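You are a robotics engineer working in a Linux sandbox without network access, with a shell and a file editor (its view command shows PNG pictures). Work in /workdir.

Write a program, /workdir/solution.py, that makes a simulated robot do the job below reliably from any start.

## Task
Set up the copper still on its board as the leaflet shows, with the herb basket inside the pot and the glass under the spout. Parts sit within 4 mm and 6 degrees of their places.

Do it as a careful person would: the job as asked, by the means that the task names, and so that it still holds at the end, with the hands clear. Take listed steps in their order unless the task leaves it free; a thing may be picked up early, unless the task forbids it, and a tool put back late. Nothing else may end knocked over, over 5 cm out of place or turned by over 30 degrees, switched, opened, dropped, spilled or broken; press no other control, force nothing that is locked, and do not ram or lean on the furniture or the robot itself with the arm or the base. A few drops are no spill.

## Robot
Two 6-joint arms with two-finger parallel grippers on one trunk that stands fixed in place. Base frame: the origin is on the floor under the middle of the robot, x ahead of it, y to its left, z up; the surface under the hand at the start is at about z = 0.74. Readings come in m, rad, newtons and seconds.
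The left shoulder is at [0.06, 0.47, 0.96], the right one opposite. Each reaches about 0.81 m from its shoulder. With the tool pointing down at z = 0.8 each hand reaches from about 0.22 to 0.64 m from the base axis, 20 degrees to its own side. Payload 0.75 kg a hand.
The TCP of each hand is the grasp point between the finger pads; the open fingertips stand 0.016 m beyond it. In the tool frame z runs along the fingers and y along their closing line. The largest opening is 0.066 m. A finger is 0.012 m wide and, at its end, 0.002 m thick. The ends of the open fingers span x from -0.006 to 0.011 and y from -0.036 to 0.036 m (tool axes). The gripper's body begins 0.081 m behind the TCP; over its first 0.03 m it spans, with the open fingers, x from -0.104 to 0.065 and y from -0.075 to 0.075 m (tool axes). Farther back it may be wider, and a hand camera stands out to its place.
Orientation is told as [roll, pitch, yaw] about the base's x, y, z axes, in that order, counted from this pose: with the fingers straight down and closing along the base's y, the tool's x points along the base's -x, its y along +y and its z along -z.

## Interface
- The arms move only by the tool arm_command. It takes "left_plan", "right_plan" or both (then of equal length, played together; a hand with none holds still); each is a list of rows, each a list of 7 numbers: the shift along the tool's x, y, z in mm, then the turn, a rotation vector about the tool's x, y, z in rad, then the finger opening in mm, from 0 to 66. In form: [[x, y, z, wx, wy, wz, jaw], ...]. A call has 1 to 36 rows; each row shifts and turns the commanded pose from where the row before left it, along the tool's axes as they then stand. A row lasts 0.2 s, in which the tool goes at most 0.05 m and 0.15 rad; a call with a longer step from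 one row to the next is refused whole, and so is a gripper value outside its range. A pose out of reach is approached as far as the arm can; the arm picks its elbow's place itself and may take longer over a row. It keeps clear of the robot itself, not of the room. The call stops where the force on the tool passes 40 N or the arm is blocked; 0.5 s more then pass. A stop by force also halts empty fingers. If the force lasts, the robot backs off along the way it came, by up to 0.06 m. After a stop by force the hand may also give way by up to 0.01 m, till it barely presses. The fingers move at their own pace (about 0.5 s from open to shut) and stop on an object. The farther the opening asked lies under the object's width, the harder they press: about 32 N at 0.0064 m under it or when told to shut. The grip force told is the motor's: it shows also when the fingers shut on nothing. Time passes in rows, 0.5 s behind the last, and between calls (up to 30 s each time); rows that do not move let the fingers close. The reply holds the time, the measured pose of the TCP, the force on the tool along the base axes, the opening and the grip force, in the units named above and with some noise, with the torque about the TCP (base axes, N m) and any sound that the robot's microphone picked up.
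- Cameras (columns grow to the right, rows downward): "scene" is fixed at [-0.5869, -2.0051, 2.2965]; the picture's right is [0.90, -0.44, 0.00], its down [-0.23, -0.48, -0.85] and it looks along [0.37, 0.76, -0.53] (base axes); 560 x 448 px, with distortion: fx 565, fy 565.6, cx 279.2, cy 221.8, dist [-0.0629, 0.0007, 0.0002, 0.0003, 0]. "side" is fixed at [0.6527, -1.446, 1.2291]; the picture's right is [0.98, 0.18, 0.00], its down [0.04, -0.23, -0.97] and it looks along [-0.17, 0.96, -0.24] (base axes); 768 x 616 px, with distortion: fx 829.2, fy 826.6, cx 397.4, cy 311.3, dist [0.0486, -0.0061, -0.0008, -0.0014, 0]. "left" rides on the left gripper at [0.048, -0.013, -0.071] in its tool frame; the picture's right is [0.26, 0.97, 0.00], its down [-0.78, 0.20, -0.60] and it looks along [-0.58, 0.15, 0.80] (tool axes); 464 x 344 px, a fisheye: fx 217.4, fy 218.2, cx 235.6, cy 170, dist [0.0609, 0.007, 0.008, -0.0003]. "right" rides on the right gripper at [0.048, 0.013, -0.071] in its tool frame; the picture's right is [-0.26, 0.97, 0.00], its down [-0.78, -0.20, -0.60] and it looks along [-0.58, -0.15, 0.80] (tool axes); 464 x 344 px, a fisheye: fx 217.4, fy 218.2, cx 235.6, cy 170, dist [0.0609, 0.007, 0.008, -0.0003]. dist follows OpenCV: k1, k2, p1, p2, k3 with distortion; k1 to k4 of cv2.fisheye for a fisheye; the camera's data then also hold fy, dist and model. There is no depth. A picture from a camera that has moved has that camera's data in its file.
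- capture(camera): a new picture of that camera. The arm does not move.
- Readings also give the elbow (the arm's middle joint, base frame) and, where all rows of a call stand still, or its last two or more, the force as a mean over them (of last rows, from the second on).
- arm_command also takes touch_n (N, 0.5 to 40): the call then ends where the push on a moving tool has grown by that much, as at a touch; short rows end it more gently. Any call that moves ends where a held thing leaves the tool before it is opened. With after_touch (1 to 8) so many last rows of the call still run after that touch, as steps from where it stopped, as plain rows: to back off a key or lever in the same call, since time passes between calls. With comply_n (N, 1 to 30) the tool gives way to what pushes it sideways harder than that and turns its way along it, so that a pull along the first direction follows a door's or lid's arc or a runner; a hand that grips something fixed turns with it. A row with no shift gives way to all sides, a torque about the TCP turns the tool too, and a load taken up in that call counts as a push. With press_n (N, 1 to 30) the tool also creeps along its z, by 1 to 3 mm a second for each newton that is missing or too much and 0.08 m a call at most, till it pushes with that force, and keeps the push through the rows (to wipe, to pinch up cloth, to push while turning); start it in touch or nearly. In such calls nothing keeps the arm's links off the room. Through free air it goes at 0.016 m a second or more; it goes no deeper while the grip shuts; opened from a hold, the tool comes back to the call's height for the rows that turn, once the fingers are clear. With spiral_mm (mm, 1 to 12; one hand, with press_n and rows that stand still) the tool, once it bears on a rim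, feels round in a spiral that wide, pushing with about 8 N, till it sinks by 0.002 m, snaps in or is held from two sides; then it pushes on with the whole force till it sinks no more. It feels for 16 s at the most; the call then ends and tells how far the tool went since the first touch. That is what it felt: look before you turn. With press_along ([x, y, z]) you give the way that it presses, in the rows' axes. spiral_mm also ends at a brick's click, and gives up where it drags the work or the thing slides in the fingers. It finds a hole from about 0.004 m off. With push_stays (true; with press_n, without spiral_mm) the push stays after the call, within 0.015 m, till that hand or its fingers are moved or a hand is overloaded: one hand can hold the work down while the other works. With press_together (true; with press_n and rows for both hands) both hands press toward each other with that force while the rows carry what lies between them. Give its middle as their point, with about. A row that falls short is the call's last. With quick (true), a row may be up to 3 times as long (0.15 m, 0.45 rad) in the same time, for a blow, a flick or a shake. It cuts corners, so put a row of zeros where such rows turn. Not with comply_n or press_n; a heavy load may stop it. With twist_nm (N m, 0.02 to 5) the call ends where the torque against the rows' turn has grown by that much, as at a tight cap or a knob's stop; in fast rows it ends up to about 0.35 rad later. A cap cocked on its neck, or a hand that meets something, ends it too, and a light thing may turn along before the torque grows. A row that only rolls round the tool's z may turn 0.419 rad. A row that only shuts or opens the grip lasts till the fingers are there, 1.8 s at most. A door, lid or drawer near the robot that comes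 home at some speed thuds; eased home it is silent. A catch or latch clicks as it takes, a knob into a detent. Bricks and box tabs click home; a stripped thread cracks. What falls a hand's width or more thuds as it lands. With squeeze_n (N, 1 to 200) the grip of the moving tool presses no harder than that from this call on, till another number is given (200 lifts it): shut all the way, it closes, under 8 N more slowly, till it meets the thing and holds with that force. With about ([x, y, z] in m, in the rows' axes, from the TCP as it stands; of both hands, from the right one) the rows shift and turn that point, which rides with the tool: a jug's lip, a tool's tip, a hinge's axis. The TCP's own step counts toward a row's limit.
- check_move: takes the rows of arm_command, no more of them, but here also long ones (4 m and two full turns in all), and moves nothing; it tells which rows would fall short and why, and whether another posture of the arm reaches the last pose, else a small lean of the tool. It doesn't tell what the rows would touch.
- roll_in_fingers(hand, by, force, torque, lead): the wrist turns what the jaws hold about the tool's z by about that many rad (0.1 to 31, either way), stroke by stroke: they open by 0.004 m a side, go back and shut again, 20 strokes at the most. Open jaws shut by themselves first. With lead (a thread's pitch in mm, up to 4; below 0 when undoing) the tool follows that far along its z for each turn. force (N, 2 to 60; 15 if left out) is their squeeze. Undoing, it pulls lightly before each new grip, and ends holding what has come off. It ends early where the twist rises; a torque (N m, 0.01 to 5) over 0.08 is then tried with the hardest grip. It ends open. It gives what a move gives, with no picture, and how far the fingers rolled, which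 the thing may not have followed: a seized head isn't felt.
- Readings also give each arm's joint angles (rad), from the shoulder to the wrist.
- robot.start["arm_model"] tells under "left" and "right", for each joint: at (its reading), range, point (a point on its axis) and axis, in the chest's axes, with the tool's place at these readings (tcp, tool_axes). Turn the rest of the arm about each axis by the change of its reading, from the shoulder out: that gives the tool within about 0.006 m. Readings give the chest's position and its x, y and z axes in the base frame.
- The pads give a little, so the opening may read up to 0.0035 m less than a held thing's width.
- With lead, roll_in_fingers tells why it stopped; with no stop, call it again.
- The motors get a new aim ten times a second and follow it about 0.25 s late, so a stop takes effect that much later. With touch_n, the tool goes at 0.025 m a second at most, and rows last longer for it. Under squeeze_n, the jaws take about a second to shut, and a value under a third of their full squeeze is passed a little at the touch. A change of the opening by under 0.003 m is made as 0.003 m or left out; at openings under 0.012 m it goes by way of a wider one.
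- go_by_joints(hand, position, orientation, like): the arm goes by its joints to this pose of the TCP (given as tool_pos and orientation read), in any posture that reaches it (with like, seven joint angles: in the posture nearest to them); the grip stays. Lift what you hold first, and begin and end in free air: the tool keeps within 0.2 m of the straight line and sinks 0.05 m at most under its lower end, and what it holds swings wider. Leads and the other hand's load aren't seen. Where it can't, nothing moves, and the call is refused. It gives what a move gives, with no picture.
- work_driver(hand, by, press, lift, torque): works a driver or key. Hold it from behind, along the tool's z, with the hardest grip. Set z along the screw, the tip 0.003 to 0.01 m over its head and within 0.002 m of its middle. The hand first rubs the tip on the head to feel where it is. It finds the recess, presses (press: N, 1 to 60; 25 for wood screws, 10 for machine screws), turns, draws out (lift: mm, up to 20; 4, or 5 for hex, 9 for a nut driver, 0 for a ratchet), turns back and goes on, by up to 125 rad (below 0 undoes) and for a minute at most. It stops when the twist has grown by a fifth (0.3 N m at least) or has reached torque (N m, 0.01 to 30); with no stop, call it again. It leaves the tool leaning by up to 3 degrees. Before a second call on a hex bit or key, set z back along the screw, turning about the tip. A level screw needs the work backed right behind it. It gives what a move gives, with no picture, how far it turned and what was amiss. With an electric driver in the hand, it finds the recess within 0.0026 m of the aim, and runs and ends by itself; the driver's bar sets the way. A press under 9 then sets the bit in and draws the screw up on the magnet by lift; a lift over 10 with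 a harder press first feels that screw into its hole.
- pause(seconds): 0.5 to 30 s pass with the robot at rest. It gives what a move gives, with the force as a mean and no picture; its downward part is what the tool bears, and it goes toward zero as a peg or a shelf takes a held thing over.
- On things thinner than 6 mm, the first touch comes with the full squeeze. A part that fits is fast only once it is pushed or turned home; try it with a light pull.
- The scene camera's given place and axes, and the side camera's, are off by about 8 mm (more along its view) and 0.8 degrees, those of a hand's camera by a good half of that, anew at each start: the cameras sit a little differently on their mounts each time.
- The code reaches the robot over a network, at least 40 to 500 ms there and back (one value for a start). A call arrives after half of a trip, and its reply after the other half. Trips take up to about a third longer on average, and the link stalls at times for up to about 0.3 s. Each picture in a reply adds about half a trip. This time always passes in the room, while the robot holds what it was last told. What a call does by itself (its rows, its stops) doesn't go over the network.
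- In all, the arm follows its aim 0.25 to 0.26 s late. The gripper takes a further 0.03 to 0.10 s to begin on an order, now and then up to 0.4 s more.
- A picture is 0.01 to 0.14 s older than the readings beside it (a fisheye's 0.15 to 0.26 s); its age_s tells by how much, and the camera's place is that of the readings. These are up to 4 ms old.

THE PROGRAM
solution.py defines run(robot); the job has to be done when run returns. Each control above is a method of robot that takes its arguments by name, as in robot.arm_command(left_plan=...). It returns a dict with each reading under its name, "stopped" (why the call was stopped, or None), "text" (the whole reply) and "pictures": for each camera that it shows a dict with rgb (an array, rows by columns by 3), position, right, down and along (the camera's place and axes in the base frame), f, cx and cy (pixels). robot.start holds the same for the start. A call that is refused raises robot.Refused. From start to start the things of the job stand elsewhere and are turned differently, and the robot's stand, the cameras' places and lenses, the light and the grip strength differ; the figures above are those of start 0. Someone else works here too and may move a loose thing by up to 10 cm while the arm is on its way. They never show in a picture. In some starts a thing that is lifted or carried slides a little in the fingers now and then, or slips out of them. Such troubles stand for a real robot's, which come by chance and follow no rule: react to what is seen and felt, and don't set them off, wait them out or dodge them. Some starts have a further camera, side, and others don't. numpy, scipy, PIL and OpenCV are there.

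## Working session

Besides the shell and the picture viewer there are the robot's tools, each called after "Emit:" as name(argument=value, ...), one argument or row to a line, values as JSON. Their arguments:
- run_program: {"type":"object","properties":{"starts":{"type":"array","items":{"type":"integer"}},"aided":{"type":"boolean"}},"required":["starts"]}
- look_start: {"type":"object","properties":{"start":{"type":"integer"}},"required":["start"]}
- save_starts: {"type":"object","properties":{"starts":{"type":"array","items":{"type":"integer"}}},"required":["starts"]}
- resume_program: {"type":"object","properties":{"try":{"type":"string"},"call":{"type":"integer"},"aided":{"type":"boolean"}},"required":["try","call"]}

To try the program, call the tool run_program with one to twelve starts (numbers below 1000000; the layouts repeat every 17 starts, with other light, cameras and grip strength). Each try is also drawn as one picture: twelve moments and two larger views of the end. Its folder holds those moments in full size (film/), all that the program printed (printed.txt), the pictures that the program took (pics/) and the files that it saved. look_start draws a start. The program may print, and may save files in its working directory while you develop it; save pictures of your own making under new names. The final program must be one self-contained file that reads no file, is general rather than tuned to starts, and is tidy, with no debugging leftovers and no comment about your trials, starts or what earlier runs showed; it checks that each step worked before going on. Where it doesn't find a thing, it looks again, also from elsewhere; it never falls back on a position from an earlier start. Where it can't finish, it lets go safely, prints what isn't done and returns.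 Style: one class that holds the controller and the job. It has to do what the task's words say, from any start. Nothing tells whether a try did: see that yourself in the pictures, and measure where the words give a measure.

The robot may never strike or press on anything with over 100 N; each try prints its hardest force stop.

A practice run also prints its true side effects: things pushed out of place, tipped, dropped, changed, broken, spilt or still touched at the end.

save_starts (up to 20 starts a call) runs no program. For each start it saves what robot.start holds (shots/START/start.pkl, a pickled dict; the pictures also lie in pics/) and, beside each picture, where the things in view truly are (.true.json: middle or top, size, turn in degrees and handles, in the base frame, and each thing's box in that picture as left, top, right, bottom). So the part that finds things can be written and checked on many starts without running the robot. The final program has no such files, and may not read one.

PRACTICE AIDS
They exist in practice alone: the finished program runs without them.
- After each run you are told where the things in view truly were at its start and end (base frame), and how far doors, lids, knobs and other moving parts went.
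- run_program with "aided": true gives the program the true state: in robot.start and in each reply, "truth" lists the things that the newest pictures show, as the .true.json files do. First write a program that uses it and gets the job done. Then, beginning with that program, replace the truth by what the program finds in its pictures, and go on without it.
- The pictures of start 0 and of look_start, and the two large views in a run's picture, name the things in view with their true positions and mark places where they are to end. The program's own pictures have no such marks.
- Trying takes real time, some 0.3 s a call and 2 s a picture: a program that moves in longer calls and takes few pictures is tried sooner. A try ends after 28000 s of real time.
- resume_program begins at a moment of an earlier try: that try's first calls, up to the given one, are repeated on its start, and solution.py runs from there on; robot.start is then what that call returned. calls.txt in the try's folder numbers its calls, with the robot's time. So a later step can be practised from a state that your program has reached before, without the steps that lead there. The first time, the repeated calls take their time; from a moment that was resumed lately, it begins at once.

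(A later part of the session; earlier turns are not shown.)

```bash
cd /workdir; cat src/6c_move.py
```

```text
    # ------------------------------------------------------------ moving

    def postures(self, hand, tools):
        """The true joint angles for true tool frames."""
        return joints_for(hand, inverse(self.arm_base(hand)) @ tools)

    def strains(self, hand, tools, spare=0.0):
        return strain(self.postures(hand, tools) - self.arm_errors(hand)[1], spare)

    def reading_for(self, hand, tool):
        """The joint readings at which the tool is truly at a frame."""
        _, zero, _, _, flange, wander, _ = self.arm_errors(hand)
        true = joints = self.postures(hand, tool @ inverse(nudge(flange + wander)))
        for _ in range(2):
            joints = true - self.joint_slack(hand, joints)[0]
        return joints - zero

    def aim_for(self, hand, joints, way):
        """The commanded frame that brings the joints to these readings, each going its way (-1, 0 or 1)."""
        chain = linkage(hand, joints)
        middle, band = servo_lag(weight_torques(hand, chain), self.load_torques(hand, chain))
        rising, falling = self.lag[hand]
        aim = joints + middle + way * band + ((1 + way) * rising + (1 - way) * falling) / 2
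        return linkage(hand, np.clip(aim, JOINT_LOW + 0.002, JOINT_HIGH - 0.002)).tool

    def note(self, reply):
        self.reading = reply
        for hand in HANDS:
            self.moved_to(hand, self.read_joints(hand))
            self.width[hand] = reply[hand + "_grip_width"]

    def send(self, hand, aims, **options):
        """Plays commanded frames as rows; tells why the arm did not go all the way, or None."""
        frames = [self.command[hand]]
        for aim in aims:
            frames += between(frames[-1], aim, 0.048, 0.145)
        for first in range(0, len(frames) - 1, 36):
            batch = frames[first:first + 37]
            rows = [[*(gap(a, b) / [MM, MM, MM, 1, 1, 1]).tolist(), float(self.jaw[hand] / MM)]
                    for a, b in zip(batch, batch[1:])]
            self.note(self.robot.arm_command(**{hand + "_plan": rows}, **options))
            self.command[hand] = batch[-1]
            why = self.reading["stopped"] or "out of reach" in self.reading["text"] and "out of reach"
            if why:
                self.take_control()
                return why
        return None

    def presses(self, hand):
        """Whether the force that is read is more than the joints' friction explains."""
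        force, joints = np.array(self.reading[hand + "_force"]), self.joints[hand]
        along = unit(linkage(hand, joints).wrist - SHOULDER[hand]) * is_stretched(joints)
        return np.linalg.norm(force - (force @ along) * along) > FRICTION

    def drive(self, hand, stages, pace=1.0, learn=True, tries=0):
        """Moves through stages of true tool frames, easing in and out of each, and comes to rest at the last.

        The joints' friction alone can set off a stop by force. If nothing presses then, a bent arm goes on slower;
        a stretched one, which sticks when it creeps, goes on without easing in.
        """
        aims, joints = [], self.joints[hand]
        for stage in stages:
            path = np.array([joints] + [self.reading_for(hand, tool) for tool in stage])
            tools = [linkage(hand, q).tool for q in path]
            steps = [np.linalg.norm(gap(a, b).reshape(2, 3), axis=1) / [0.034, 0.12] for a, b in zip(tools, tools[1:])]
            length = np.r_[0, np.cumsum(np.max(steps, 1) + 1e-9)]
            t = np.linspace(0, 1, int(1.5 * length[-1] / pace) + 2)
            shares = t * (2 - t) if tries and is_stretched(joints) else t * t * (3 - 2 * t)
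            rows = np.transpose([np.interp(length[-1] * shares, length, column) for column in path.T])
            ways = np.sign(np.diff(rows, axis=0)) * (np.ptp(rows, axis=0) > 0.0006)
            aims += [self.aim_for(hand, q, way) for q, way in zip(rows[1:], ways)]
            joints = rows[-1]
        why = self.send(hand, aims + [aims[-1]] * 2 + [self.aim_for(hand, joints, 0)])
        stretched = is_stretched(self.joints[hand])
        if why and "force" in why and (tries < 6 if stretched else pace > 0.25) and not self.presses(hand):
            _, i, j = min((np.linalg.norm(self.reading_for(hand, tool) - self.joints[hand]), i, j)
                          for i, stage in enumerate(stages) for j, tool in enumerate(stage))
            return self.drive(hand, [stages[i][j:], *stages[i + 1:]], pace if stretched else pace / 2, learn, tries + 1)
        if why:
            raise Stopped(hand, why)
        if learn:
            miss = np.clip(joints - self.joints[hand], -0.03, 0.03)
            self.lag[hand] += 0.7 * miss * np.array([ways[-1] > 0, ways[-1] < 0])
            self.lag[hand] = np.clip(self.lag[hand], -MOST_LAG, MOST_LAG)

    def glide(self, hand, tool, pace=0.5, learn=True):
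        """Moves the tool on a straight line."""
        self.drive(hand, [between(self.tool(hand), tool, 0.008, 0.05)], pace, learn)

    def settle(self, hand, tool, tolerance, pace=0.5):
        """Glides to a frame, and makes up for what the soft joints fell short of it."""
        for _ in range(4):
            self.glide(hand, tool, pace)
            if np.linalg.norm(gap(self.tool(hand), tool) * [1, 1, 1, 0.05, 0.05, 0.05]) < tolerance:
                break

    def unsteadiness(self, hand):
        """By what factor a stretched arm comes to rest less exactly than a bent one."""
        return np.clip(0.9 / max(self.joints[hand][2] - CROOK, 0.1), 1, 1.6) ** 2

    def set_jaw(self, hand, opening, **options):
        self.jaw[hand] = float(np.clip(opening, 0, OPEN))
        self.send(hand, [self.command[hand]] * 3, **options)

    def take_control(self):
        """Sets the commanded frames to known ones. Rows only change them, and a stop of one arm resets both."""
        for hand in HANDS:
            aim = self.command[hand] = self.aim_for(hand, self.joints[hand], 0)
            with suppress(self.robot.Refused):
                self.note(self.robot.go_by_joints(
                    hand=hand, position=aim[:3, 3].tolist(), like=np.insert(self.joints[hand], 2, 0).tolist(),
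                    orientation=Rotation.from_matrix(aim[:3, :3] @ FINGERS_DOWN).as_euler("xyz").tolist()))

    # ------------------------------------------------------------ routes

    def clouds(self, without=()):
        """Points on all parts that stand on the table."""
        return np.concatenate([[UP * TABLE], self.unsafe] + [
            apply(self.pose(name), SHAPES[name].cloud) for name in self.anchor
            if name not in without and name not in self.held_by])

    def scene(self, hand, without=()):
        """Points on everything that a hand has to keep clear of."""
        other, load = OTHER[hand], self.load_of(OTHER[hand])
        scene = np.r_[self.clouds(without), arm_cloud(other, self.tool(other), self.width[other])]
        return scene if load is None or load in without else np.r_[scene, apply(self.pose(load), SHAPES[load].cloud)]

    def sweep(self, hand, start, goal, tipping):
        """Tool frames on the way by the joints, or None. A load is tipped at most so much more than the ends ask."""
        first, last = self.postures(hand, np.array([start, goal]))
        base, tools = self.arm_base(hand), []
        for t in np.linspace(0, 1, int(np.abs((last - first) * [1, 1, 1, 0.5, 0.5, 0.4]).max() / 0.03) + 2)[1:]:
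            tool = base @ linkage(hand, first + t * (last - first)).tool
            up = tool[:3, :3] @ unit((1 - t) * start[2, :3] + t * goal[2, :3])
            excess = np.arccos(np.clip(up[2], -1, 1)) - tipping
            if excess > 0:
                righted = rotation(unit(np.cross(up, UP)) * excess) @ tool[:3, :3]
                tool = frame(apply(tool, -UP * WRIST), righted) @ frame(UP * WRIST)
            tools.append(tool)
        steps = np.abs(np.diff(np.r_[[first], self.postures(hand, np.array(tools))], axis=0))
        easy = np.isfinite(self.strains(hand, np.array(tools), -0.1))
        cramped = easy.argmax()  # the way may lead out of a cramped posture, but not into one
        return tools if easy[max(cramped, 2):].all() and steps[cramped:].max() < 0.25 and steps.max() < 0.5 else None

    def escapes(self, hand, tool):
        """Frames above a tool frame and drawn back from it."""
        inward = unit((SHOULDER[hand] - apply(tool, -UP * WRIST)) * [1, 1, 0])
        shifts = [(0.04, 0), (0.09, 0), (0.16, 0), (0.05, 0.04), (0.11, 0.06), (0.19, 0.08), (0.27, 0.13), (0.02, 0.1),
                  (0.1, 0.17)]
        tools = np.array([frame(UP * up + inward * back) @ tool for up, back in shifts] + [backed(tool, 0.07)])
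        return list(tools[np.isfinite(self.strains(hand, tools))])

    def route(self, hand, goal, margin=0.02, tipping=np.pi):
        """Stages from here to a goal, over a few frames whose sweeps are free, or None.

        The way is the shortest one, or with a load one that stays low and off the table's edge.
        """
        start, scene, name = self.tool(hand), self.scene(hand), self.load_of(hand)
        load = name and (SHAPES[name], self.own_pose(name))
        nodes = [start, goal, *self.escapes(hand, start), *self.escapes(hand, goal)] + [PARK[hand]] * (not name)
        width = max(self.width[hand], self.jaw[hand])
        ends = [(end, room(hand, end, width, scene, load)) for end in (start, goal)]

        def is_free(tool):
            needed = min(clear - 1.5 * MM + 0.2 * np.linalg.norm(gap(end, tool) * [1, 1, 1, 0.1, 0.1, 0.1])
                         for end, clear in ends)
            return room(hand, tool, width, scene, load) >= min(margin, needed)

        joints = self.postures(hand, np.array(nodes))
        lengths = np.linalg.norm((joints[:, None] - joints) * [1, 1, 1, 0.3, 0.3, 0.2], axis=-1) + 0.08
        if load:
            risks = np.array([fall_cost(name, node @ load[1]) for node in nodes])
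            lengths *= 1 + risks[:, None] + risks
        for i, node in enumerate(nodes[2:], 2):
            if not is_free(node):
                lengths[i], lengths[:, i] = np.inf, np.inf
        sweeps = {}
        while True:
            before = dijkstra(lengths, indices=0, return_predecessors=True)[1]
            if before[1] < 0:
                return None
            legs = [(before[1], 1)]
            while legs[0][0] != 0:
                legs.insert(0, (before[legs[0][0]], legs[0][0]))
            for leg in (leg for leg in legs if leg not in sweeps):
                tools = self.sweep(hand, nodes[leg[0]], nodes[leg[1]], tipping)
                if tools is None or not all(is_free(tool) for tool in tools[1::4] + tools):
                    lengths[leg] = np.inf
                    break
                sweeps[leg] = tools
            else:
                return [sweeps[leg] for leg in legs]

    def travel(self, hand, goal):
        """Takes the widest free way to a goal, slower where it is narrow, and keeps a load level if it can."""
        name = self.load_of(hand)
        limit = MOST_TIPPING.get(name, np.pi) if self.dead_ends[name] < 4 else np.pi
        for tipping in [t for t in (0, 25 * DEG, np.pi) if t <= limit] if name else [np.pi]:
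            for margin, pace in ((0.02, 0.75 if name else 1.0), (0.012, 0.75), (0.007, 0.6), (0.003, 0.4)):
                stages = self.route(hand, goal, margin, tipping)
                if stages:
                    return self.drive(hand, stages, pace)
        self.dead_ends[name] += 1
        raise Failure(f"the {hand} arm finds no free way")

    def park(self, hand):
        """Takes a hand to its side of the table; a load stays as level as it is."""
        goal = PARK[hand]
        if self.load_of(hand):
            axes = frame(axes=self.tool(hand)[:3, :3])
            goals = np.array([frame(goal[:3, 3] + [0.08, 0, 0]) @ spin(angle) @ axes for angle in AZIMUTHS])
            goal = goals[self.strains(hand, goals).argmin()]
        if np.linalg.norm(gap(self.tool(hand), goal)[:3]) > 0.03:
            self.travel(hand, goal)
```

```bash
cd /workdir; cat src/6d_plan.py
```

```text
    # ------------------------------------------------------------ planning

    def has_seat(self, name):
        return PARTS[name].support in self.anchor and (name != "pipe" or "cooler" in self.anchor)

    def seat(self, name):
        """Where a part belongs, by the places of the parts that bear it."""
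        part = PARTS[name]
        support = self.pose(part.support)
        if name != "pipe":
            return frame(apply(support, part.seat + UP * part.entry) - UP * part.entry) @ spin(heading(support))
        top, inlet = (apply(self.pose(below), UP * SHAPES[below].high[2]) for below in ("head", "cooler"))
        span = inlet - top
        height = top[2] - SHAPES["head"].high[2] + part.seat[2]
        return frame([*(top + 0.3 * span)[:2], height]) @ spin(np.arctan2(span[1], span[0])) @ frame(
            [-0.3 * PIPE_SPAN * MM, 0, 0])

    def is_near_seat(self, name):
        return self.has_seat(name) and np.linalg.norm(self.pose(name)[:3, 3] - self.seat(name)[:3, 3]) < 0.03

    def bearing_costs(self, hand, name, tools):
        """How awkward it is to bear a part at tool frames; far out, the shoulder can hardly lift it."""
        overload = shoulder_torques(hand, tools, PARTS[name].mass) - self.easy_torque[hand]
        return self.strains(hand, tools) + 4 * np.maximum(overload, 0) ** 2

    def reach_costs(self, hand, name, tools, lift):
        return (self.bearing_costs(hand, name, tools) + 0.4 * self.strains(hand, raised(tools, lift), -0.04)
                + 0.2 * self.strains(hand, backed(tools), -0.04))

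    def hold_costs(self, hand, name, holds, pose, lift, scene):
        """Adds to the costs of holds on a part what it takes to reach it at a pose, to lift it, and to back off."""
        frames, openings, costs = holds
        tools = pose @ frames
        costs = costs + self.reach_costs(hand, name, tools, lift)
        for failed in self.shunned[hand]:
            costs += 1.5 * np.exp(-((tools - failed) ** 2 * [3, 3, 3, 300]).sum((1, 2)))
        scene = scene[(np.linalg.norm(scene - pose[:3, 3], axis=1) < 0.36) | (scene[:, 2] > 0.9)]
        for i in np.flatnonzero(np.isfinite(costs)):
            clear = np.inf
            for tool in (tools[i], backed(tools[i], 0.02), backed(tools[i]), raised(tools[i], lift)):
                if clear > GRAZE:
                    clear = min(clear, room(hand, tool, openings[i], scene))
            costs[i] += 2.5 * max(1 - clear / 0.016, 0) ** 2 + 2 * (clear < 2 * MM) + 8 * (clear <= 0)
            if clear <= GRAZE:
                costs[i] = np.inf
        return costs

    def seat_costs(self, hand, name, holds, scene):
        """For each hold, what it takes to seat a part with it, and how the part is tipped for that."""
        costs = []
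        for tip in PARTS[name].tips:
            if not costs or costs[0].min() > 3:
                costs.append(7 * lean(tip) + self.hold_costs(hand, name, holds, self.seat(name) @ tip,
                                                             PARTS[name].entry + HOVER, scene))
        return np.min(costs, 0), np.array(PARTS[name].tips)[np.argmin(costs, 0)]

    def present_holds(self, name):
        """The hold that a hand has on a part, for each turn that leaves the part as it is."""
        frames = np.array([turn @ inverse(self.own_pose(name)) for turn in same_turns(name)])
        return frames, np.full(len(frames), self.width[self.held_by[name]] + LEAST_RELEASE), np.zeros(len(frames))

    def release_opening(self, hand):
        """How wide the fingers may open where they are."""
        scene = self.scene(hand, [self.load_of(hand)])
        openings = np.minimum(self.width[hand] + np.array([0.014, 0.011, 0.008, LEAST_RELEASE]), OPEN)
        rooms = [min(hand_room(self.tool(hand), wide, scene), 2.5 * MM) for wide in openings]
        return openings[np.argmax(rooms)]

    def is_toppled(self, name):
        return lean(self.pose(name)) > 35 * DEG

    def stopovers(self, name, scene):
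        """Poses at which a part can change hands: on the free table if it stands safely, or in the air."""
        turns = [spin(angle) for angle in turns_of(name, 15 * DEG)] if name in PERIOD else [np.eye(4)]
        poses, unsteady = [], name in ("pipe", "thermometer")
        if not unsteady:
            spots = free_spots(name, scene)
            poses = [frame(spot) @ turn for spot in spots[::len(spots) * len(turns) // 1200 + 1] for turn in turns]
        if self.is_toppled(name):
            turns += [spin(way) @ frame(axes=rotation([0, tilt * DEG, 0]))
                      for way in AZIMUTHS[::6] for tilt in (45, 90)]
        if unsteady or self.is_toppled(name):
            tree = cKDTree(scene)
            middles = product((0.33, 0.42, 0.51, 0.58), (-0.22, -0.11, 0, 0.11, 0.22), (0.88, 0.95, 1.03))
            aloft = [frame(middle) @ turn @ frame(-middle_of(name)) for middle in middles for turn in turns]
            poses += [pose for pose in aloft if tree.query(apply(pose, SHAPES[name].cloud[::9]))[0].min() > 0.06]
        return poses

    def handover_cost(self, name, pose, giver, holds, giving, taking):
        """The best pair of holds that keeps two hands apart: its cost and the giver's hold."""
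        part, taker = PARTS[name], OTHER[giver]
        best = np.inf, 0
        for i in np.argsort(giving)[:40]:
            if giving[i] + taking.min() >= best[0]:
                break
            arm = arm_cloud(giver, pose @ holds[0][i], holds[1][i], 1)
            for j in np.argsort(taking)[:80]:
                if giving[i] + taking[j] >= best[0]:
                    break
                clear = min(hand_room(backed(pose @ part.frames[j], back), part.opening[j], arm) for back in (0, 0.03))
                if clear > 4 * MM:
                    best = min(best, (giving[i] + taking[j] + 1.5 * max(1 - clear / 0.014, 0) ** 2, i))
        return best

    def best_way(self, name, holds):
        """Chooses a hand and one of its holds, and the stopover that the part needs on its way, if any."""
        scene, seat = self.clouds([name]), self.seat(name)
        best = SimpleNamespace(cost=np.inf)
        for hand in holds:
            costs, tips = self.seat_costs(hand, name, holds[hand], scene)
            hold = costs.argmin()
            if costs[hold] < best.cost:
                best = SimpleNamespace(cost=costs[hold], hand=hand, hold=hold, tip=tips[hold], stopover=None)
        if best.cost < STOPOVER_COST + 0.3:
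            return best
        part, onward = graspable(name), {}
        for hand in HANDS:
            placing = self.seat_costs(hand, name, (part.frames, part.width + LEAST_RELEASE, part.cost), scene)[0]
            if self.is_toppled(name):  # once it is in a common grasp, it may stop over again
                placing = np.minimum(placing, np.where(part.cost < RESCUE, part.cost + 2 * STOPOVER_COST, np.inf))
            onward[hand] = part.frames, part.opening, best_of_kind(name, placing)

        def least(hand, frames, _, costs, pose):
            usable = np.isfinite(costs)
            return (costs[usable] + self.bearing_costs(hand, name, pose @ frames[usable])).min(initial=np.inf)

        ranked = []
        for pose in self.stopovers(name, scene):
            aloft = pose[2, 3] > TABLE + 0.02
            second = {hand: least(hand, *onward[hand], pose) for hand in HANDS}
            for giver in holds:
                taker = OTHER[giver] if aloft else min(HANDS, key=second.get)
                near = 0.1 * np.linalg.norm(pose[:3, 3] - seat[:3, 3]) + 0.2 * lean(pose)
                cost = least(giver, *holds[giver], pose) + second[taker] + near + fall_cost(name, pose)
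                ranked.append((cost, len(ranked), pose, giver, taker))
        for rank, (cost, _, pose, giver, taker) in enumerate(sorted(ranked)[:40]):
            if cost + STOPOVER_COST >= best.cost or rank >= 8 and np.isfinite(best.cost):
                break
            giving = self.hold_costs(giver, name, holds[giver], pose, HOVER, scene)
            taking = self.hold_costs(taker, name, onward[taker], pose, HOVER, scene)
            cost, hold = giving.min() + taking.min(), giving.argmin()
            if pose[2, 3] > TABLE + 0.02:
                cost, hold = self.handover_cost(name, pose, giver, holds[giver], giving, taking)
            cost += STOPOVER_COST + fall_cost(name, pose)
            if cost < best.cost:
                best = SimpleNamespace(cost=cost, hand=giver, hold=hold, tip=np.eye(4), stopover=pose)
        if not np.isfinite(best.cost):
            raise Failure(f"no hand can bring the {name} to its place")
        return best

    def best_grasp(self, name):
        """The hand and the grasp with which to take a part, from the table or from the other hand."""
        part, pose, giver = graspable(name), self.pose(name), self.held_by.get(name)
        scene = self.clouds([name])
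        if giver:
            scene = np.r_[scene, arm_cloud(giver, self.tool(giver), self.width[giver] + LEAST_RELEASE, 1)]
        holds, lift = (part.frames, part.opening, part.cost), 0 if giver else self.lift_for(name)
        taking = {hand: self.hold_costs(hand, name, holds, pose, lift, scene) for hand in HANDS if hand != giver}
        way = self.best_way(name, {hand: (part.frames, part.width + LEAST_RELEASE, best_of_kind(name, costs))
                                   for hand, costs in taking.items()})
        return way.hand, name, np.where(part.kind == part.kind[way.hold], taking[way.hand], np.inf).argmin()

    def board_shift(self):
        """The least shift toward its berth that brings the board's seats within reach."""
        seats = apply(self.pose("board"), np.c_[[POT_AT, COOLER_AT, GLASS_AT], np.zeros(3)] * MM)
        way = (self.berth - self.pose("board")[:3, 3]) * [1, 1, 0]
        for shift in np.linspace(0 * way, way, 21):
            distances = [np.linalg.norm((seats + shift - SHOULDER[hand])[:, :2], axis=1) for hand in HANDS]
            if np.min(distances, 0).max() < self.seat_reach:
                break
        return shift

    def board_grasp(self, shift):
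        """A free hand, a grasp and an opening with which the board can be slid, or None."""
        pose, scene, others = self.pose("board"), self.clouds(), self.clouds(["board", *self.done])[1:]
        if distance_to(SHAPES["board"], apply(inverse(frame(shift) @ pose), others)).min(initial=1) < 3 * MM:
            return None
        best = np.inf, None
        for hand, (grasp, opening, cost) in product(self.free_hands(pose[:3, 3]), BOARD_GRASPS):
            tools = np.array([pose @ grasp, backed(pose @ grasp), backed(frame(shift) @ pose @ grasp)])
            cost += self.strains(hand, tools).sum()
            if (cost < best[0] and min(room(hand, tool, opening, scene) for tool in tools[:2]) > 1.5 * MM
                    and room(hand, tools[2], opening, others) > 5 * MM):
                best = cost, (hand, grasp, opening)
        return best[1]

    def lift_for(self, name):
        """How far a part has to rise to come free of what it stands in."""
        return HOVER + (PARTS[name].entry if self.is_near_seat(name) or name == "pipe" else 0)

    def watch(self, hand, target, subjects, earlier=(), keep_clear=(), distances=(0.17, 0.21, 0.26, 0.32), dip=0.5):
        """Brings a camera to where it sees parts round a target well, across the earlier lines of sight, and looks."""
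        self.jaw[hand] = OPEN
        tools, ways, distance = viewpoints(self.mount(hand), target, np.array(distances))
        travel = np.linalg.norm((self.postures(hand, tools) - self.joints[hand]) * [1, 1, 1, 0.3, 0.3, 0.3], axis=1)
        costs = self.strains(hand, tools, 0.05) + 6 * distance + 1.5 * (np.arcsin(-ways[:, 2]) - dip) ** 2
        costs += 0.15 * travel
        for way in earlier:
            costs += 2 * (unit(ways[:, :2]) @ unit(way[:2])) ** 2 + 2 * np.exp(10 * (ways @ way - 1))
        if not subjects:  # a search needs the whole picture round the target
            costs -= 8 * (ways * (tools @ self.mount(hand))[:, :3, 2]).sum(1)
        other = OTHER[hand]
        scene = np.concatenate([self.scene(hand)] + [arm_cloud(other, tool, OPEN) for tool in keep_clear])
        marks = {}
        for name in subjects:
            cloud = apply(self.pose(name), SHAPES[name].cloud)
            marks[name] = cloud[np.argsort(np.linalg.norm(cloud - target, axis=1))[:240:10]]
        if subjects[:1] == ["cooler"]:
            marks["spout"] = apply(self.pose("cooler"), SPOUT_BACK)
            costs += (ways @ self.pose("cooler")[:3, 0]) ** 2
        screens = [(name, SHAPES[name], inverse(self.pose(name))) for name in self.anchor] + [
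            (None, model, inverse(pose)) for model, pose in hand_pieces(self.tool(other), self.width[other])]

        def hidden(name, tool):
            eye = (tool @ self.mount(hand))[:3, 3]
            fingers = [(None, model, inverse(pose)) for model, pose in hand_pieces(tool, OPEN)[1:]]
            return np.any([blocked(model, apply(back, eye), apply(back, marks[name]))
                           for screen, model, back in screens + fingers
                           if screen not in subjects or name == "spout"], 0).mean()

        choices, waiting = [], list(np.argsort(costs)[:np.isfinite(costs).sum()][:500])
        for margin in [0.02] * 4 + [0.012] * 6:
            while waiting and len(choices) < 40 and costs[waiting[0]] < min(choices, default=[np.inf])[0]:
                i = waiting.pop(0)
                if room(hand, tools[i], OPEN, scene) > 0.024:
                    choices.append((costs[i] + 4 * max((hidden(name, tools[i]) for name in marks), default=0), i))
            if not choices:
                break
            choices.sort()
            i = choices.pop(0)[1]
            stages = self.route(hand, tools[i], margin)
            with suppress(Failure):
                if stages:
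                    self.drive(hand, stages, 1.0 if margin > 0.015 else 0.75)
                    view = self.look(hand)
                    view.way = ways[i]
                    return view
        raise Failure(f"the {hand} camera finds no place to look from")
```

```bash
cd /workdir; sed -n 1,300p src/6e_job.py
```

```text
    # ------------------------------------------------------------ looking for things

    def free_hands(self, point):
        """The empty hands, the nearest to a point first."""
        return sorted((hand for hand in HANDS if not self.load_of(hand)),
                      key=lambda hand: np.linalg.norm(SHOULDER[hand] - point))

    def tour(self, repeat=0):
        """Takes pictures all over the table with the empty hands; each repeat does so from other places."""
        views, hands = [], self.free_hands(SHOULDER["left"])
        self.jaw.update(dict.fromkeys(hands, OPEN))
        for hand in HANDS:
            self.park(hand)
        for hand in hands:
            for x, y, z, azimuth, tilt in SURVEY:
                place = (np.array([x, y, z]) + repeat * SURVEY_SHIFT) * [1, SIDE[hand], 1]
                tool = frame(place, aimed(azimuth * SIDE[hand] * DEG, tilt * DEG))
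                with suppress(Failure):
                    if room(hand, tool, OPEN, self.scene(hand)) > 0.025:
                        self.travel(hand, tool)
                        views.append(self.look(hand) if self.anchor else self.picture(hand))
            self.park(hand)
        return views

    def survey(self):
        for repeat in range(3):
            views = self.tour(repeat)
            middle = [view for hand in HANDS for view in [view for view in views if view.hand == hand][:3]]
            with suppress(Failure):
                return self.make_sense(views, middle)
        raise Impasse("the board is nowhere to be seen")

    def lose(self, name):
        """Drops a part from the known ones; its last pose tells where to look for it."""
        if name in self.anchor:
            if name in self.unproven:
                self.mirages[name].append(self.pose(name)[:3, 3])
            if name not in self.unproven or name not in self.last_seen:
                self.last_seen[name] = self.pose(name)
            del self.anchor[name]
            self.held_by.pop(name, None)
            self.done.discard(name)

    def look_round(self, name):
        """Looks for a part round its last place, from more and more sides, and stays above where it may be."""
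        model, views = SHAPES[name], []
        centre = np.r_[apply(self.last_seen[name], middle_of(name))[:2], TABLE]
        radius = np.linalg.norm((model.high - model.low)[:2]) / 2
        area = np.mgrid[-0.3:0.3:0.012, -0.3:0.3:0.012, 0:1].reshape(3, -1).T
        self.unsafe = centre + UP * model.high[2] + area[np.linalg.norm(area, axis=1) < 0.11 + radius]
        hands = self.free_hands(centre)
        for round_of_looks in ((hands[0],) * 3, (hands[0], hands[-1], hands[-1])):
            for hand in round_of_looks:
                with suppress(Failure):
                    self.park(OTHER[hand])
                    views.append(self.watch(hand, centre, [], [view.way for view in views], dip=0.9,
                                            distances=0.8 * radius + np.array([0.22, 0.27, 0.33, 0.39])))
            self.search([name], views, centre, fallen=True)
            if name in self.anchor:
                break
        self.unsafe = area[:0]
        return views

    def find_again(self, name):
        """Looks for a part round the spot where it was last seen, and then everywhere."""
        self.searches[name] += 1
        views = self.look_round(name) if name in self.last_seen else []
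        if name not in self.anchor or len(self.mirages[name]) % 3 == 2:
            self.anchor.pop(name, None)
            views += self.tour(self.searches[name] - 1)
            self.replay(views, list(self.anchor))
            self.search([name], views, fallen=True)
        if name in self.anchor:
            self.replay(views, [name])
            self.searches[name] = 0

    def take_stock(self):
        """Sees to it that all things on the table are where they are thought to be."""
        suspects = self.suspects()
        for hand in HANDS if suspects else ():
            with suppress(Failure):
                self.withdraw(hand)
        for name in suspects:
            self.suspicion[name] = 0
            if name in self.done and "board" not in suspects:
                self.inspect(name, self.free_hands(self.pose(name)[:3, 3])[:1])
            else:
                self.lose(name)
        for name in COLOUR_OF:
            while name not in self.anchor and self.searches[name] < (1 if name in ("holder", "rest") else 2):
                self.find_again(name)

    def check_scene(self):
        for name in self.suspects():
            raise Failure(f"the {name} seems to have moved")

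    def make_out_spout(self):
        """Looks at the cooler from all sides until it is clear where its spout points."""
        views = []
        while self.clarity["cooler"] < 15:
            supports = [view.fits["cooler"].support for view in views if "cooler" in view.fits]
            if len(views) == 6 or len(views) >= 2 and max(supports, default=0) < 0.4:
                raise Lost("cooler")
            middle = apply(self.pose("cooler"), UP * 0.03)
            ways = [view.way for view in views]
            views.append(self.watch(self.free_hands(middle)[0], middle, ["cooler"], ways, dip=0.7))
            pose, self.clarity["cooler"] = self.best_turn("cooler", self.pose("cooler"), views)
            self.believe("cooler", pose, self.resting_doubt("cooler", pose, 2, 4))

    def sees(self, hand, name, shift=0, turn=0):
        """Whether a new picture bears out a part, which may have shifted and turned by so many mm and degrees."""
        if shift and self.doubt.diagonal()[self.slot[name][3:]].max() < MOST_DOUBT ** 2:
            self.loosen(name, self.play_of(name, shift, turn))
        fit = self.look(hand).fits.get(name)
        return bool(fit and fit.good)

    def find_in_fingers(self, hand, name):
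        """Looks for a held part that has slid or swung, starting from many turns about the pads."""
        view, holder, fits = self.look(hand, []), self.held_by[name], []
        pads, before = inverse(view.camera) @ self.tool(holder) @ frame(PAD), self.own_pose(name)
        for turn in product(np.radians([-18, 0, 18]), repeat=3):
            start = frame(axes=rotation(turn)) @ frame(-PAD) @ before
            doubt = carried(start) @ spread(4, 7) @ carried(start).T
            fits.append(fit_shape(view, SHAPES[name], pads @ start, doubt, self.screens(hand, [name])))
        best = max((fit for fit in fits if fit and fit.count > 60), key=lambda fit: fit.support, default=None)
        if best and best.support > SEEN + 0.12:
            pose = frame(PAD) @ inverse(pads) @ best.pose
            if name not in ("trivet", "pipe"):  # the outlines of the others do not show their spin
                pose = pose @ spin(-gap(before, pose)[5])
            self.believe(name, pose, spread(1.5, 3), holder)

    def confirm(self, hand, name):
        """Makes sure that a part is where it is thought to be, or near it. One in the fingers is still there."""
        if self.sees(hand, name) or self.sees(hand, name, 4, 4):
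            return
        if name not in self.held_by:
            raise Lost(name)
        self.find_in_fingers(hand, name)
        seen = any(self.sees(hand, name, *play) for play in ((0, 0), (8, 15), (4, 25)))
        if not seen and self.is_empty(self.held_by[name], name):
            raise Lost(name)

    def inspect(self, name, hands):
        """Makes sure of a part's pose from where the hands are, or else from other places."""
        if any([self.sees(hand, name) for hand in hands]):
            return
        ways, top = [], apply(self.pose(name), UP * SHAPES[name].high[2] * 0.7)
        self.loosen(name, spread(3, 3))
        for hand in (*hands, *hands):
            with suppress(Failure):
                view = self.watch(hand, top, [name], ways)
                ways.append(view.way)
                if name in view.fits and view.fits[name].good:
                    return
        raise Lost(name)

    def play_of(self, name, shift, turn):
        """The covariance of a part that may have shifted and turned by so many mm and degrees."""
        if name not in self.held_by:
            return self.resting_doubt(name, self.pose(name), shift, turn)
        about_pads = carried(frame(-PAD) @ self.own_pose(name))
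        return about_pads @ spread([shift, 0.3 * shift, shift], [0.4 * turn, turn, 0.4 * turn]) @ about_pads.T

    # ------------------------------------------------------------ handling

    def approach(self, hand, name, grasp):
        """Brings the open fingers round a part, looking again at each step."""
        afar = raised(backed(self.pose(name) @ grasp, 0.09), 0.03)
        if np.isfinite(self.strains(hand, afar)) and room(hand, afar, self.jaw[hand], self.scene(hand)) > 0.02:
            self.travel(hand, afar)
            self.confirm(hand, name)
        self.travel(hand, backed(self.pose(name) @ grasp))
        self.confirm(hand, name)
        self.check_scene()
        outside = self.tool(hand)
        try:
            for back, tolerance in ((0.024, 2 * MM), (0, 1.2 * MM)):
                self.settle(hand, backed(self.pose(name) @ grasp, back), tolerance)
                self.confirm(hand, name)
            if np.linalg.norm(gap(self.tool(hand), self.pose(name) @ grasp)[:3]) > 1.5 * MM:
                self.settle(hand, self.pose(name) @ grasp, MM)
        except Failure:
            self.glide(hand, outside)
            raise

    def pick(self, hand, name, index):
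        """Takes a part from the table, from its seat or from the other hand."""
        part, giver, lift = PARTS[name], self.held_by.get(name), self.lift_for(name)
        if not giver:
            self.park(OTHER[hand])
        self.jaw[hand], self.attempt = part.opening[index], (hand, self.pose(name) @ part.frames[index])
        self.approach(hand, name, part.frames[index])
        in_hand = inverse(self.tool(hand)) @ self.pose(name)
        self.set_jaw(hand, 0)
        if not -7 * MM < self.width[hand] - part.width[index] < 3 * MM:
            self.set_jaw(hand, part.opening[index])
            self.glide(hand, backed(self.tool(hand)))
            raise Failure(f"the fingers did not close on the {name}")
        self.believe(name, in_hand, spread(0.5, 0.5), hand)
        if giver:
            self.set_jaw(giver, self.release_opening(giver))
            self.glide(giver, backed(self.tool(giver)))
        else:
            self.glide(hand, raised(self.tool(hand), lift), learn=False)
        self.loosen(name, self.play_of(name, 1.5, 5))
        self.confirm(hand, name)

    def is_empty(self, hand, name):
        return self.width[hand] < max(0.3 * PARTS[name].width.min(), 2 * MM)

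    def check_hold(self, hand, name):
        """Finds out how a part sits in the fingers after a move."""
        if self.is_empty(hand, name):
            raise Lost(name)
        self.loosen(name, self.play_of(name, 0.5, 1.5))
        self.confirm(hand, name)

    def lined_up(self, name, target):
        """The pose of a held part that has its leads where they are at the target; it may keep a small lean."""
        pose, leads = self.pose(name), PARTS[name].leads
        if name == "thermometer" or lean(inverse(target) @ pose) > 2 * DEG:
            return target
        now, wanted = apply(pose, leads), apply(target, leads)
        a, b = ((points - points.mean(0))[:, :2] @ [1, 1j] for points in (now, wanted))
        return frame(wanted.mean(0)) @ spin(np.angle((b * a.conj()).sum())) @ frame(-now.mean(0)) @ pose

    def offset(self, name, target):
        """How far a part's leads are beside their places at the target, and how far above them."""
        misses = apply(self.pose(name), PARTS[name].leads) - apply(target, PARTS[name].leads)
        return np.linalg.norm(misses[:, :2], axis=1).max(), misses[:, 2].max()

    def bring(self, hand, name, pose, tolerance):
        """Brings a held part to a pose; its height matters less than its place."""
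        tool = pose @ inverse(self.own_pose(name))
        if not np.isfinite(self.strains(hand, tool, -0.03)):
            raise Failure(f"the {hand} arm does not reach far enough with the {name}")
        for _ in range(4):
            self.glide(hand, tool)
            beside, over = self.offset(name, pose)
            if beside < tolerance and abs(over) < 2.5 * tolerance * self.unsteadiness(hand):
                break
        self.loosen(name, self.play_of(name, 0.1, 0.3))

    def stack_drift(self, name):
        """By how much a part is aimed off within its seat's play, so that the offsets in the stack do not add up."""
        if name not in ("pot", "head", "pipe"):
            return np.zeros(3)
        board = self.pose("board")
        offset = apply(inverse(board) @ self.seat(name), PARTS[name].leads[0])[:2] - np.multiply(POT_AT, MM)
        return board[:3, :2] @ unit(offset) * min(np.linalg.norm(offset) / 2, 0.8 * MM)

    def check_reach(self, hand, name, pose):
        """The first time that a seat would overstretch an arm, asks for the board to come nearer."""
        bend = self.reading_for(hand, pose @ inverse(self.own_pose(name)))[2] - CROOK
        if bend < LEAST_BEND and self.seat_reach > EASY_REACH:
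            self.seat_reach = EASY_REACH
            raise Failure(f"the {name}'s seat is too far for the {hand} arm")

    def insert(self, hand, name, turn):
        """Lowers a held part into its seat while the other hand's camera watches."""
        part = PARTS[name]
        subjects = [name, part.support] + ["cooler"] * (name == "pipe")
        distances = (0.13,) * (name in ("basket", "thermometer")) + (0.17, 0.21, 0.26, 0.32)

        def above(height):
            return raised(self.seat(name) @ turn, height)

        self.check_reach(hand, name, above(part.entry))
        self.travel(hand, above(part.entry + HOVER) @ inverse(self.own_pose(name)))
        self.check_hold(hand, name)
        mouth = apply(above(part.entry + 0.004), part.leads).mean(0)
        last = above(0) @ inverse(self.own_pose(name))
        # The second look guides the part in. It is then along the fingers' closing line, or along the spout.
        ways = {"thermometer": [last[:3, 1]], "cooler": [above(0)[:3, 1]]}.get(name, [])
        drift = np.zeros(3)
        for attempt in range(4):
            self.check_scene()
            ways.append(self.watch(OTHER[hand], mouth, subjects, ways[-1:], [last, backed(last)], distances).way)
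            self.check_scene()
            if lean(inverse(above(0)) @ self.pose(name)) > 12 * DEG:
                raise Failure(f"the {name} has turned in the fingers")
            self.check_reach(hand, name, above(part.entry))
            hover = 4 * MM * self.unsteadiness(hand) if attempt else 9 * MM
            self.bring(hand, name, above(part.entry + hover), MM)
            self.look(hand)
            if attempt and self.line_up(hand, name, subjects, above):
                if self.lower(hand, name, above, drift):
                    return self.let_go(hand, name, self.seat(name)[2, 3])
                miss = (apply(self.pose(name), part.leads) - apply(above(0), part.leads)).mean(0)
                drift[:2] += 0.5 * miss[:2] * min(1, 4 * MM / np.linalg.norm(miss[:2]))
                self.glide(hand, raised(self.tool(hand), 0.007 - self.offset(name, above(part.entry))[1]), 0.3, False)
                self.loosen(name, self.play_of(name, 1, 6))
                self.check_hold(hand, name)
        raise Failure(f"the {name} does not go into its seat")

    def line_up(self, hand, name, subjects, above):
        """Brings a part right over its seat; tells whether the watching camera bears that out."""
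        entry, hover = PARTS[name].entry, 3 * MM * self.unsteadiness(hand)
        for tolerance in np.array([0.8, 0.8, 0.9, 1.1, 1.3, 1.5]) * MM:
```

```bash
cd /workdir; sed -n 300,600p src/6e_job.py
```

```text
        for tolerance in np.array([0.8, 0.8, 0.9, 1.1, 1.3, 1.5]) * MM:
            fits = self.look(OTHER[hand]).fits
            unsure = [subject for subject in subjects if subject in fits and fits[subject].support < UNSURE]
            beside, over = self.offset(name, above(entry))
            for subject in unsure:
                self.loosen(subject, self.play_of(subject, 2, 5))
            if not unsure:
                if beside < tolerance and over < 1.8 * hover:
                    break
                self.bring(hand, name, self.lined_up(name, above(entry + hover)), tolerance - 0.1 * MM)
            self.look(hand)
        return not unsure

    def lower(self, hand, name, above, drift):
        """Lowers a part step by step, aiming off against a drift; tells whether it went down to its seat."""
        part = PARTS[name]
        heights = part.entry - np.array([6, 12, 25]) * MM
        for height in [*heights[heights > 3 * MM], part.release]:
            aside = drift + self.stack_drift(name) * (height == part.release)
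            goal = frame(-aside) @ self.lined_up(name, above(height))
            self.glide(hand, goal @ inverse(self.own_pose(name)), 0.2, learn=False)
            target = above(max(height, 0))
            held_up = self.offset(name, target)[1] > 2.5 * MM
            self.loosen(name, self.play_of(name, 1, 5 if held_up else 1))
            looks = [self.look(camera).fits for camera in (hand, OTHER[hand])]
            pushed = max((fits[part.support].support for fits in looks if part.support in fits), default=1) < UNSURE
            beside, over = self.offset(name, target)
            askew = lean(inverse(target) @ self.pose(name))
            lag = 3.5 if height == part.release else 7.5 if height < 6 * MM else 4.5  # deep in its seat it may rub
            if pushed or beside > 2.8 * MM or over > lag * MM or askew > 5 * DEG:
                return False
        return True

    def let_go(self, hand, name, height):
        """Opens the fingers and backs off; a part that is about upright comes to stand at that height."""
        pose = self.pose(name)
        unrest = spread(1.5, 4 if name == "thermometer" or lean(pose) > 5 * DEG else [1, 1, 2])
        if lean(pose) < 0.3:
            pose = frame([*pose[:2, 3], height]) @ spin(heading(pose))
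        self.set_jaw(hand, self.release_opening(hand))
        self.believe(name, pose, unrest)
        self.look(hand)
        self.glide(hand, backed(self.tool(hand)))
        self.loosen(name, unrest / 2)

    def plumb(self, name):
        """Measures the seated thermometer's lean, close up and level; a picture shows it only across its view."""
        dial, ways, seen = apply(self.pose(name), DIAL), [], []
        self.loosen(name, ABOUT_DIAL @ spread([1, 1, 0], 4) @ ABOUT_DIAL.T)
        for hand in self.free_hands(dial) * 2:
            with suppress(Failure):
                view = self.watch(hand, dial, [name, "pipe"], ways, distances=(0.12, 0.145, 0.18), dip=-0.3)
                ways.append(view.way)
                if name in view.fits and view.fits[name].good:
                    seen.append(unit(view.way[:2]))
            if len(seen) > 1 and np.linalg.svd(seen)[1][1] > 0.6:
                return

    def set_down(self, hand, name, pose):
        """Stands a held part on the table."""
        self.travel(hand, raised(pose, HOVER) @ inverse(self.own_pose(name)))
        self.check_hold(hand, name)
        self.bring(hand, name, raised(pose, 0.005), MM)
        self.look(hand)
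        self.glide(hand, self.lined_up(name, pose) @ inverse(self.own_pose(name)), 0.2, learn=False)
        self.let_go(hand, name, pose[2, 3])
        self.inspect(name, [hand])

    def put_away(self, hand, name):
        """Puts a held part on a free spot of the table, lying if it cannot stand."""
        scene, grip = self.clouds(), inverse(self.own_pose(name))
        lying = {"pipe": [[np.pi / 2, 0, 0], [-np.pi / 2, 0, 0]], "thermometer": [[63 * DEG, 0, 0]]}
        rests = [laid(name, turn) @ same for turn in lying.get(name, [np.zeros(3)]) for same in same_turns(name)[::8]]
        poses = np.array([frame([*spot[:2], 0]) @ spin(angle) @ rest for spot in free_spots(name, scene)[::3]
                          for angle in np.arange(0, 6.28, 0.5) for rest in rests]).reshape(-1, 4, 4)
        costs = self.reach_costs(hand, name, poses @ grip, HOVER)
        for i in np.argsort(costs)[:min(np.isfinite(costs).sum(), 3000):10]:
            if room(hand, poses[i] @ grip, self.release_opening(hand), scene) > 2 * MM:
                return self.set_down(hand, name, poses[i])
        raise Failure(f"there is no room for the {name}")

    def lay_off(self, hand, name):
        """Lowers a held part straight onto whatever is under it, and lets go."""
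        tool, scene, load = self.tool(hand), self.scene(hand), (SHAPES[name], self.own_pose(name))
        while room(hand, tool, self.width[hand], scene, load) > MM:
            tool = raised(tool, -MM)
        with suppress(Failure):
            self.glide(hand, tool, 0.3, learn=False)
        self.let_go(hand, name, (tool @ load[1])[2, 3])

    def give_way(self, hand, name):
        """After a stop under a heavy load: asks less of the shoulder from now on, and stands a low part down."""
        torque = shoulder_torques(hand, self.tool(hand), PARTS[name].mass)
        if torque > EASY_TORQUE:
            self.easy_torque[hand] = min(self.easy_torque[hand], torque - 1)
            if self.pose(name)[2, 3] < TABLE + 0.016:
                self.lay_off(hand, name)

    def withdraw(self, hand):
        """Takes a hand up and out of the way; an empty one opens first."""
        if not self.load_of(hand):
            self.set_jaw(hand, max(self.jaw[hand], self.release_opening(hand)))
        above = [tool for tool in self.escapes(hand, self.tool(hand)) if tool[2, 3] < 1.05]
        if above and self.tool(hand)[2, 3] < 0.92:
            with suppress(Failure):
                self.travel(hand, max(above, key=lambda tool: tool[2, 3]))
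        self.park(hand)

    def deliver(self, name):
        """Takes a held part to its seat, or as far as a stopover."""
        hand = self.held_by[name]
        self.park(OTHER[hand])
        holds = self.present_holds(name)
        way = self.best_way(name, {hand: holds})
        turn = way.tip @ same_turns(name)[way.hold]
        self.attempt = hand, (self.seat(name) if way.stopover is None else way.stopover) @ way.tip @ holds[0][way.hold]
        if way.stopover is None:
            self.insert(hand, name, turn)
            self.inspect(name, [hand, OTHER[hand]])
            if name == "thermometer":
                self.plumb(name)
        elif way.stopover[2, 3] < TABLE + 0.02:
            self.set_down(hand, name, way.stopover @ turn)
        else:
            self.travel(hand, way.stopover @ holds[0][way.hold])
            self.check_hold(hand, name)
            self.pick(*self.best_grasp(name))

    def pull_board(self, shift, hand, grasp, opening):
        """Slides the board along the table, with what is seated on it."""
        self.pulls += 1
        self.park(OTHER[hand])
        self.jaw[hand] = opening
        self.approach(hand, "board", grasp)
        self.set_jaw(hand, 0)
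        start = self.tool(hand)
        with suppress(Failure):
            self.glide(hand, frame(shift + 6 * MM * unit(shift)) @ start, 0.2, learn=False)  # the soft arm falls short
        moved = frame((self.tool(hand) - start)[:3, 3] * [1, 1, 0])
        for name in ("board", *self.done):
            self.believe(name, moved @ self.pose(name), self.resting_doubt(name, self.pose(name), 5, 5))
        self.set_jaw(hand, opening)
        self.glide(hand, backed(self.tool(hand)))
        for name in ("board", *self.done):
            self.inspect(name, [hand])

    def is_home(self, name):
        """Whether a part sits in its seat; one that did so is allowed for the unrest of its estimate."""
        if name in self.held_by or name not in self.anchor or not self.has_seat(name):
            return False
        seat, pose = self.seat(name), self.pose(name)
        turn = wrapped(heading(pose) - heading(seat), PERIOD[name]) if name in PERIOD else 0
        askew = max(abs(turn), lean(pose))
        if name == "thermometer":  # its lean is measured more closely, and shows also in how far the dial hangs over
            askew = max(askew, np.linalg.norm(apply(pose - seat, DIAL)[:2]) / (32 * MM)) - DEG
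        shift, angle = (5.5 * MM, 6 * DEG) if name in self.done else (3.5 * MM, 3.5 * DEG)
        return np.linalg.norm(pose[:3, 3] - seat[:3, 3]) < shift and askew < angle

    def next_part(self):
        """The first part of the leaflet that is not in its place; one in the fingers goes first."""
        self.done = {name for name in PARTS if self.is_home(name)}
        return next((name for name in [*self.held_by, *PARTS] if name not in self.done), None)

    def topmost(self, name):
        """The part that has to come off first if this one is to be moved."""
        for cover in COVERS.get(name, ()):
            height = self.pose(cover)[2, 3] - TABLE if cover in self.anchor else 0
            if height > 0.12 or height > 0.015 and self.is_near_seat(cover):
                return self.topmost(cover)
        return name

    def measure(self, name):
        """Takes a part's pose anew, from two sides."""
        middle, ways = apply(self.pose(name), middle_of(name)), []
        self.loosen(name, spread(2, 2))
        for hand in self.free_hands(middle):
            with suppress(Failure):
                ways.append(self.watch(hand, middle, [name], ways).way)

    def find_grasp(self, name):
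        """Plans how to take a part; if there is no way, looks closer, and then searches for the part anew."""
        with suppress(Failure):
            return self.best_grasp(name)
        self.measure(name)
        try:
            return self.best_grasp(name)
        except Failure:
            self.unproven.add(name)
            self.lose(name)
            raise

    def advance(self, name):
        """Does the next thing that brings a part nearer to its seat."""
        self.take_stock()
        if name not in self.anchor or not self.has_seat(name):
            raise Impasse(f"the {name} or its seat is not to be seen within reach")
        shift = self.board_shift()
        if np.linalg.norm(shift) > 8 * MM and self.pulls < 3 and "pot" not in self.done:
            grasp = self.board_grasp(shift)
            if grasp:
                return self.pull_board(shift, *grasp)
        if name not in self.held_by and self.topmost(name) != name:
            self.measure(name)
        if name != self.next_part():
            return
        if name in self.held_by:
            in_turn = self.done >= set(list(PARTS)[:list(PARTS).index(name)])
            return self.deliver(name) if in_turn else self.put_away(self.held_by[name], name)
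        name = self.topmost(name)
        if name == "cooler":
            self.make_out_spout()
        self.pick(*self.find_grasp(name))

    def review(self):
        """Looks at the finished still from both sides."""
        for name in PARTS:
            self.loosen(name, spread(0.7, 0.7))
        for hand in HANDS:
            self.park(OTHER[hand])
            middle = apply(self.pose("board"), UP * 0.15)
            ways = []
            for _ in range(2):
                ways.append(self.watch(hand, middle, ["pipe", "glass"], ways, distances=(0.28, 0.34, 0.4), dip=0.4).way)
        self.take_stock()

    def recover(self, failure):
        """After a failed step: draws empty hands back, and notes what has gone missing."""
        if self.attempt:
            self.shunned[self.attempt[0]].append(self.attempt[1])
        lost = [failure.name] if isinstance(failure, Lost) and failure.name not in self.held_by else []
        for name, hand in list(self.held_by.items()):
            self.set_jaw(hand, 0)
            if self.is_empty(hand, name):
                self.lose(name)
            elif isinstance(failure, Stopped) and failure.hand == hand:
                with suppress(Failure):
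                    self.give_way(hand, name)
        for hand in HANDS:
            if not self.load_of(hand):
                with suppress(Failure):
                    self.withdraw(hand)
        for name in lost:
            self.lose(name)

    def assemble(self):
        """Works through the leaflet until a last look finds all parts in their places."""
        steps, reviewed = Counter(), False
        self.berth = self.pose("board")[:3, 3] - [0.035, 0, 0]
        while True:
            name, self.attempt = self.next_part(), None
            steps[name] += 1
            if name is None and (reviewed or steps[name] > 4):
                return
            if steps[name] > MOST_STEPS + 3 * (name in self.held_by):
                raise Impasse(f"the {name} cannot be brought to its place")
            try:
                self.advance(name) if name else self.review()
                reviewed = name is None
            except Failure as failure:
                print(f"Trouble with the {name or 'last look'}: {failure}")
                self.recover(failure)

    def finish(self):
        """Puts down what is still held, takes the hands away and tells what is not done."""
        for name, hand in list(self.held_by.items()):
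            for way in (self.put_away, self.put_away, self.lay_off):
                with suppress(Failure, self.robot.Refused):
                    if name in self.held_by:
                        way(hand, name)
        for hand in HANDS:
            with suppress(Failure, self.robot.Refused):
                self.withdraw(hand)
        undone = [name for name in PARTS if not self.is_home(name)]
        print("Not in place: " + ", ".join(undone) if undone else "The still is set up.")

    def build(self):
        try:
            self.take_control()
            self.survey()
            self.assemble()
        except (Impasse, Failure, self.robot.Refused) as reason:
            print(f"Giving up: {reason}")
        self.finish()


def run(robot):
    StillBuilder(robot).build()
```

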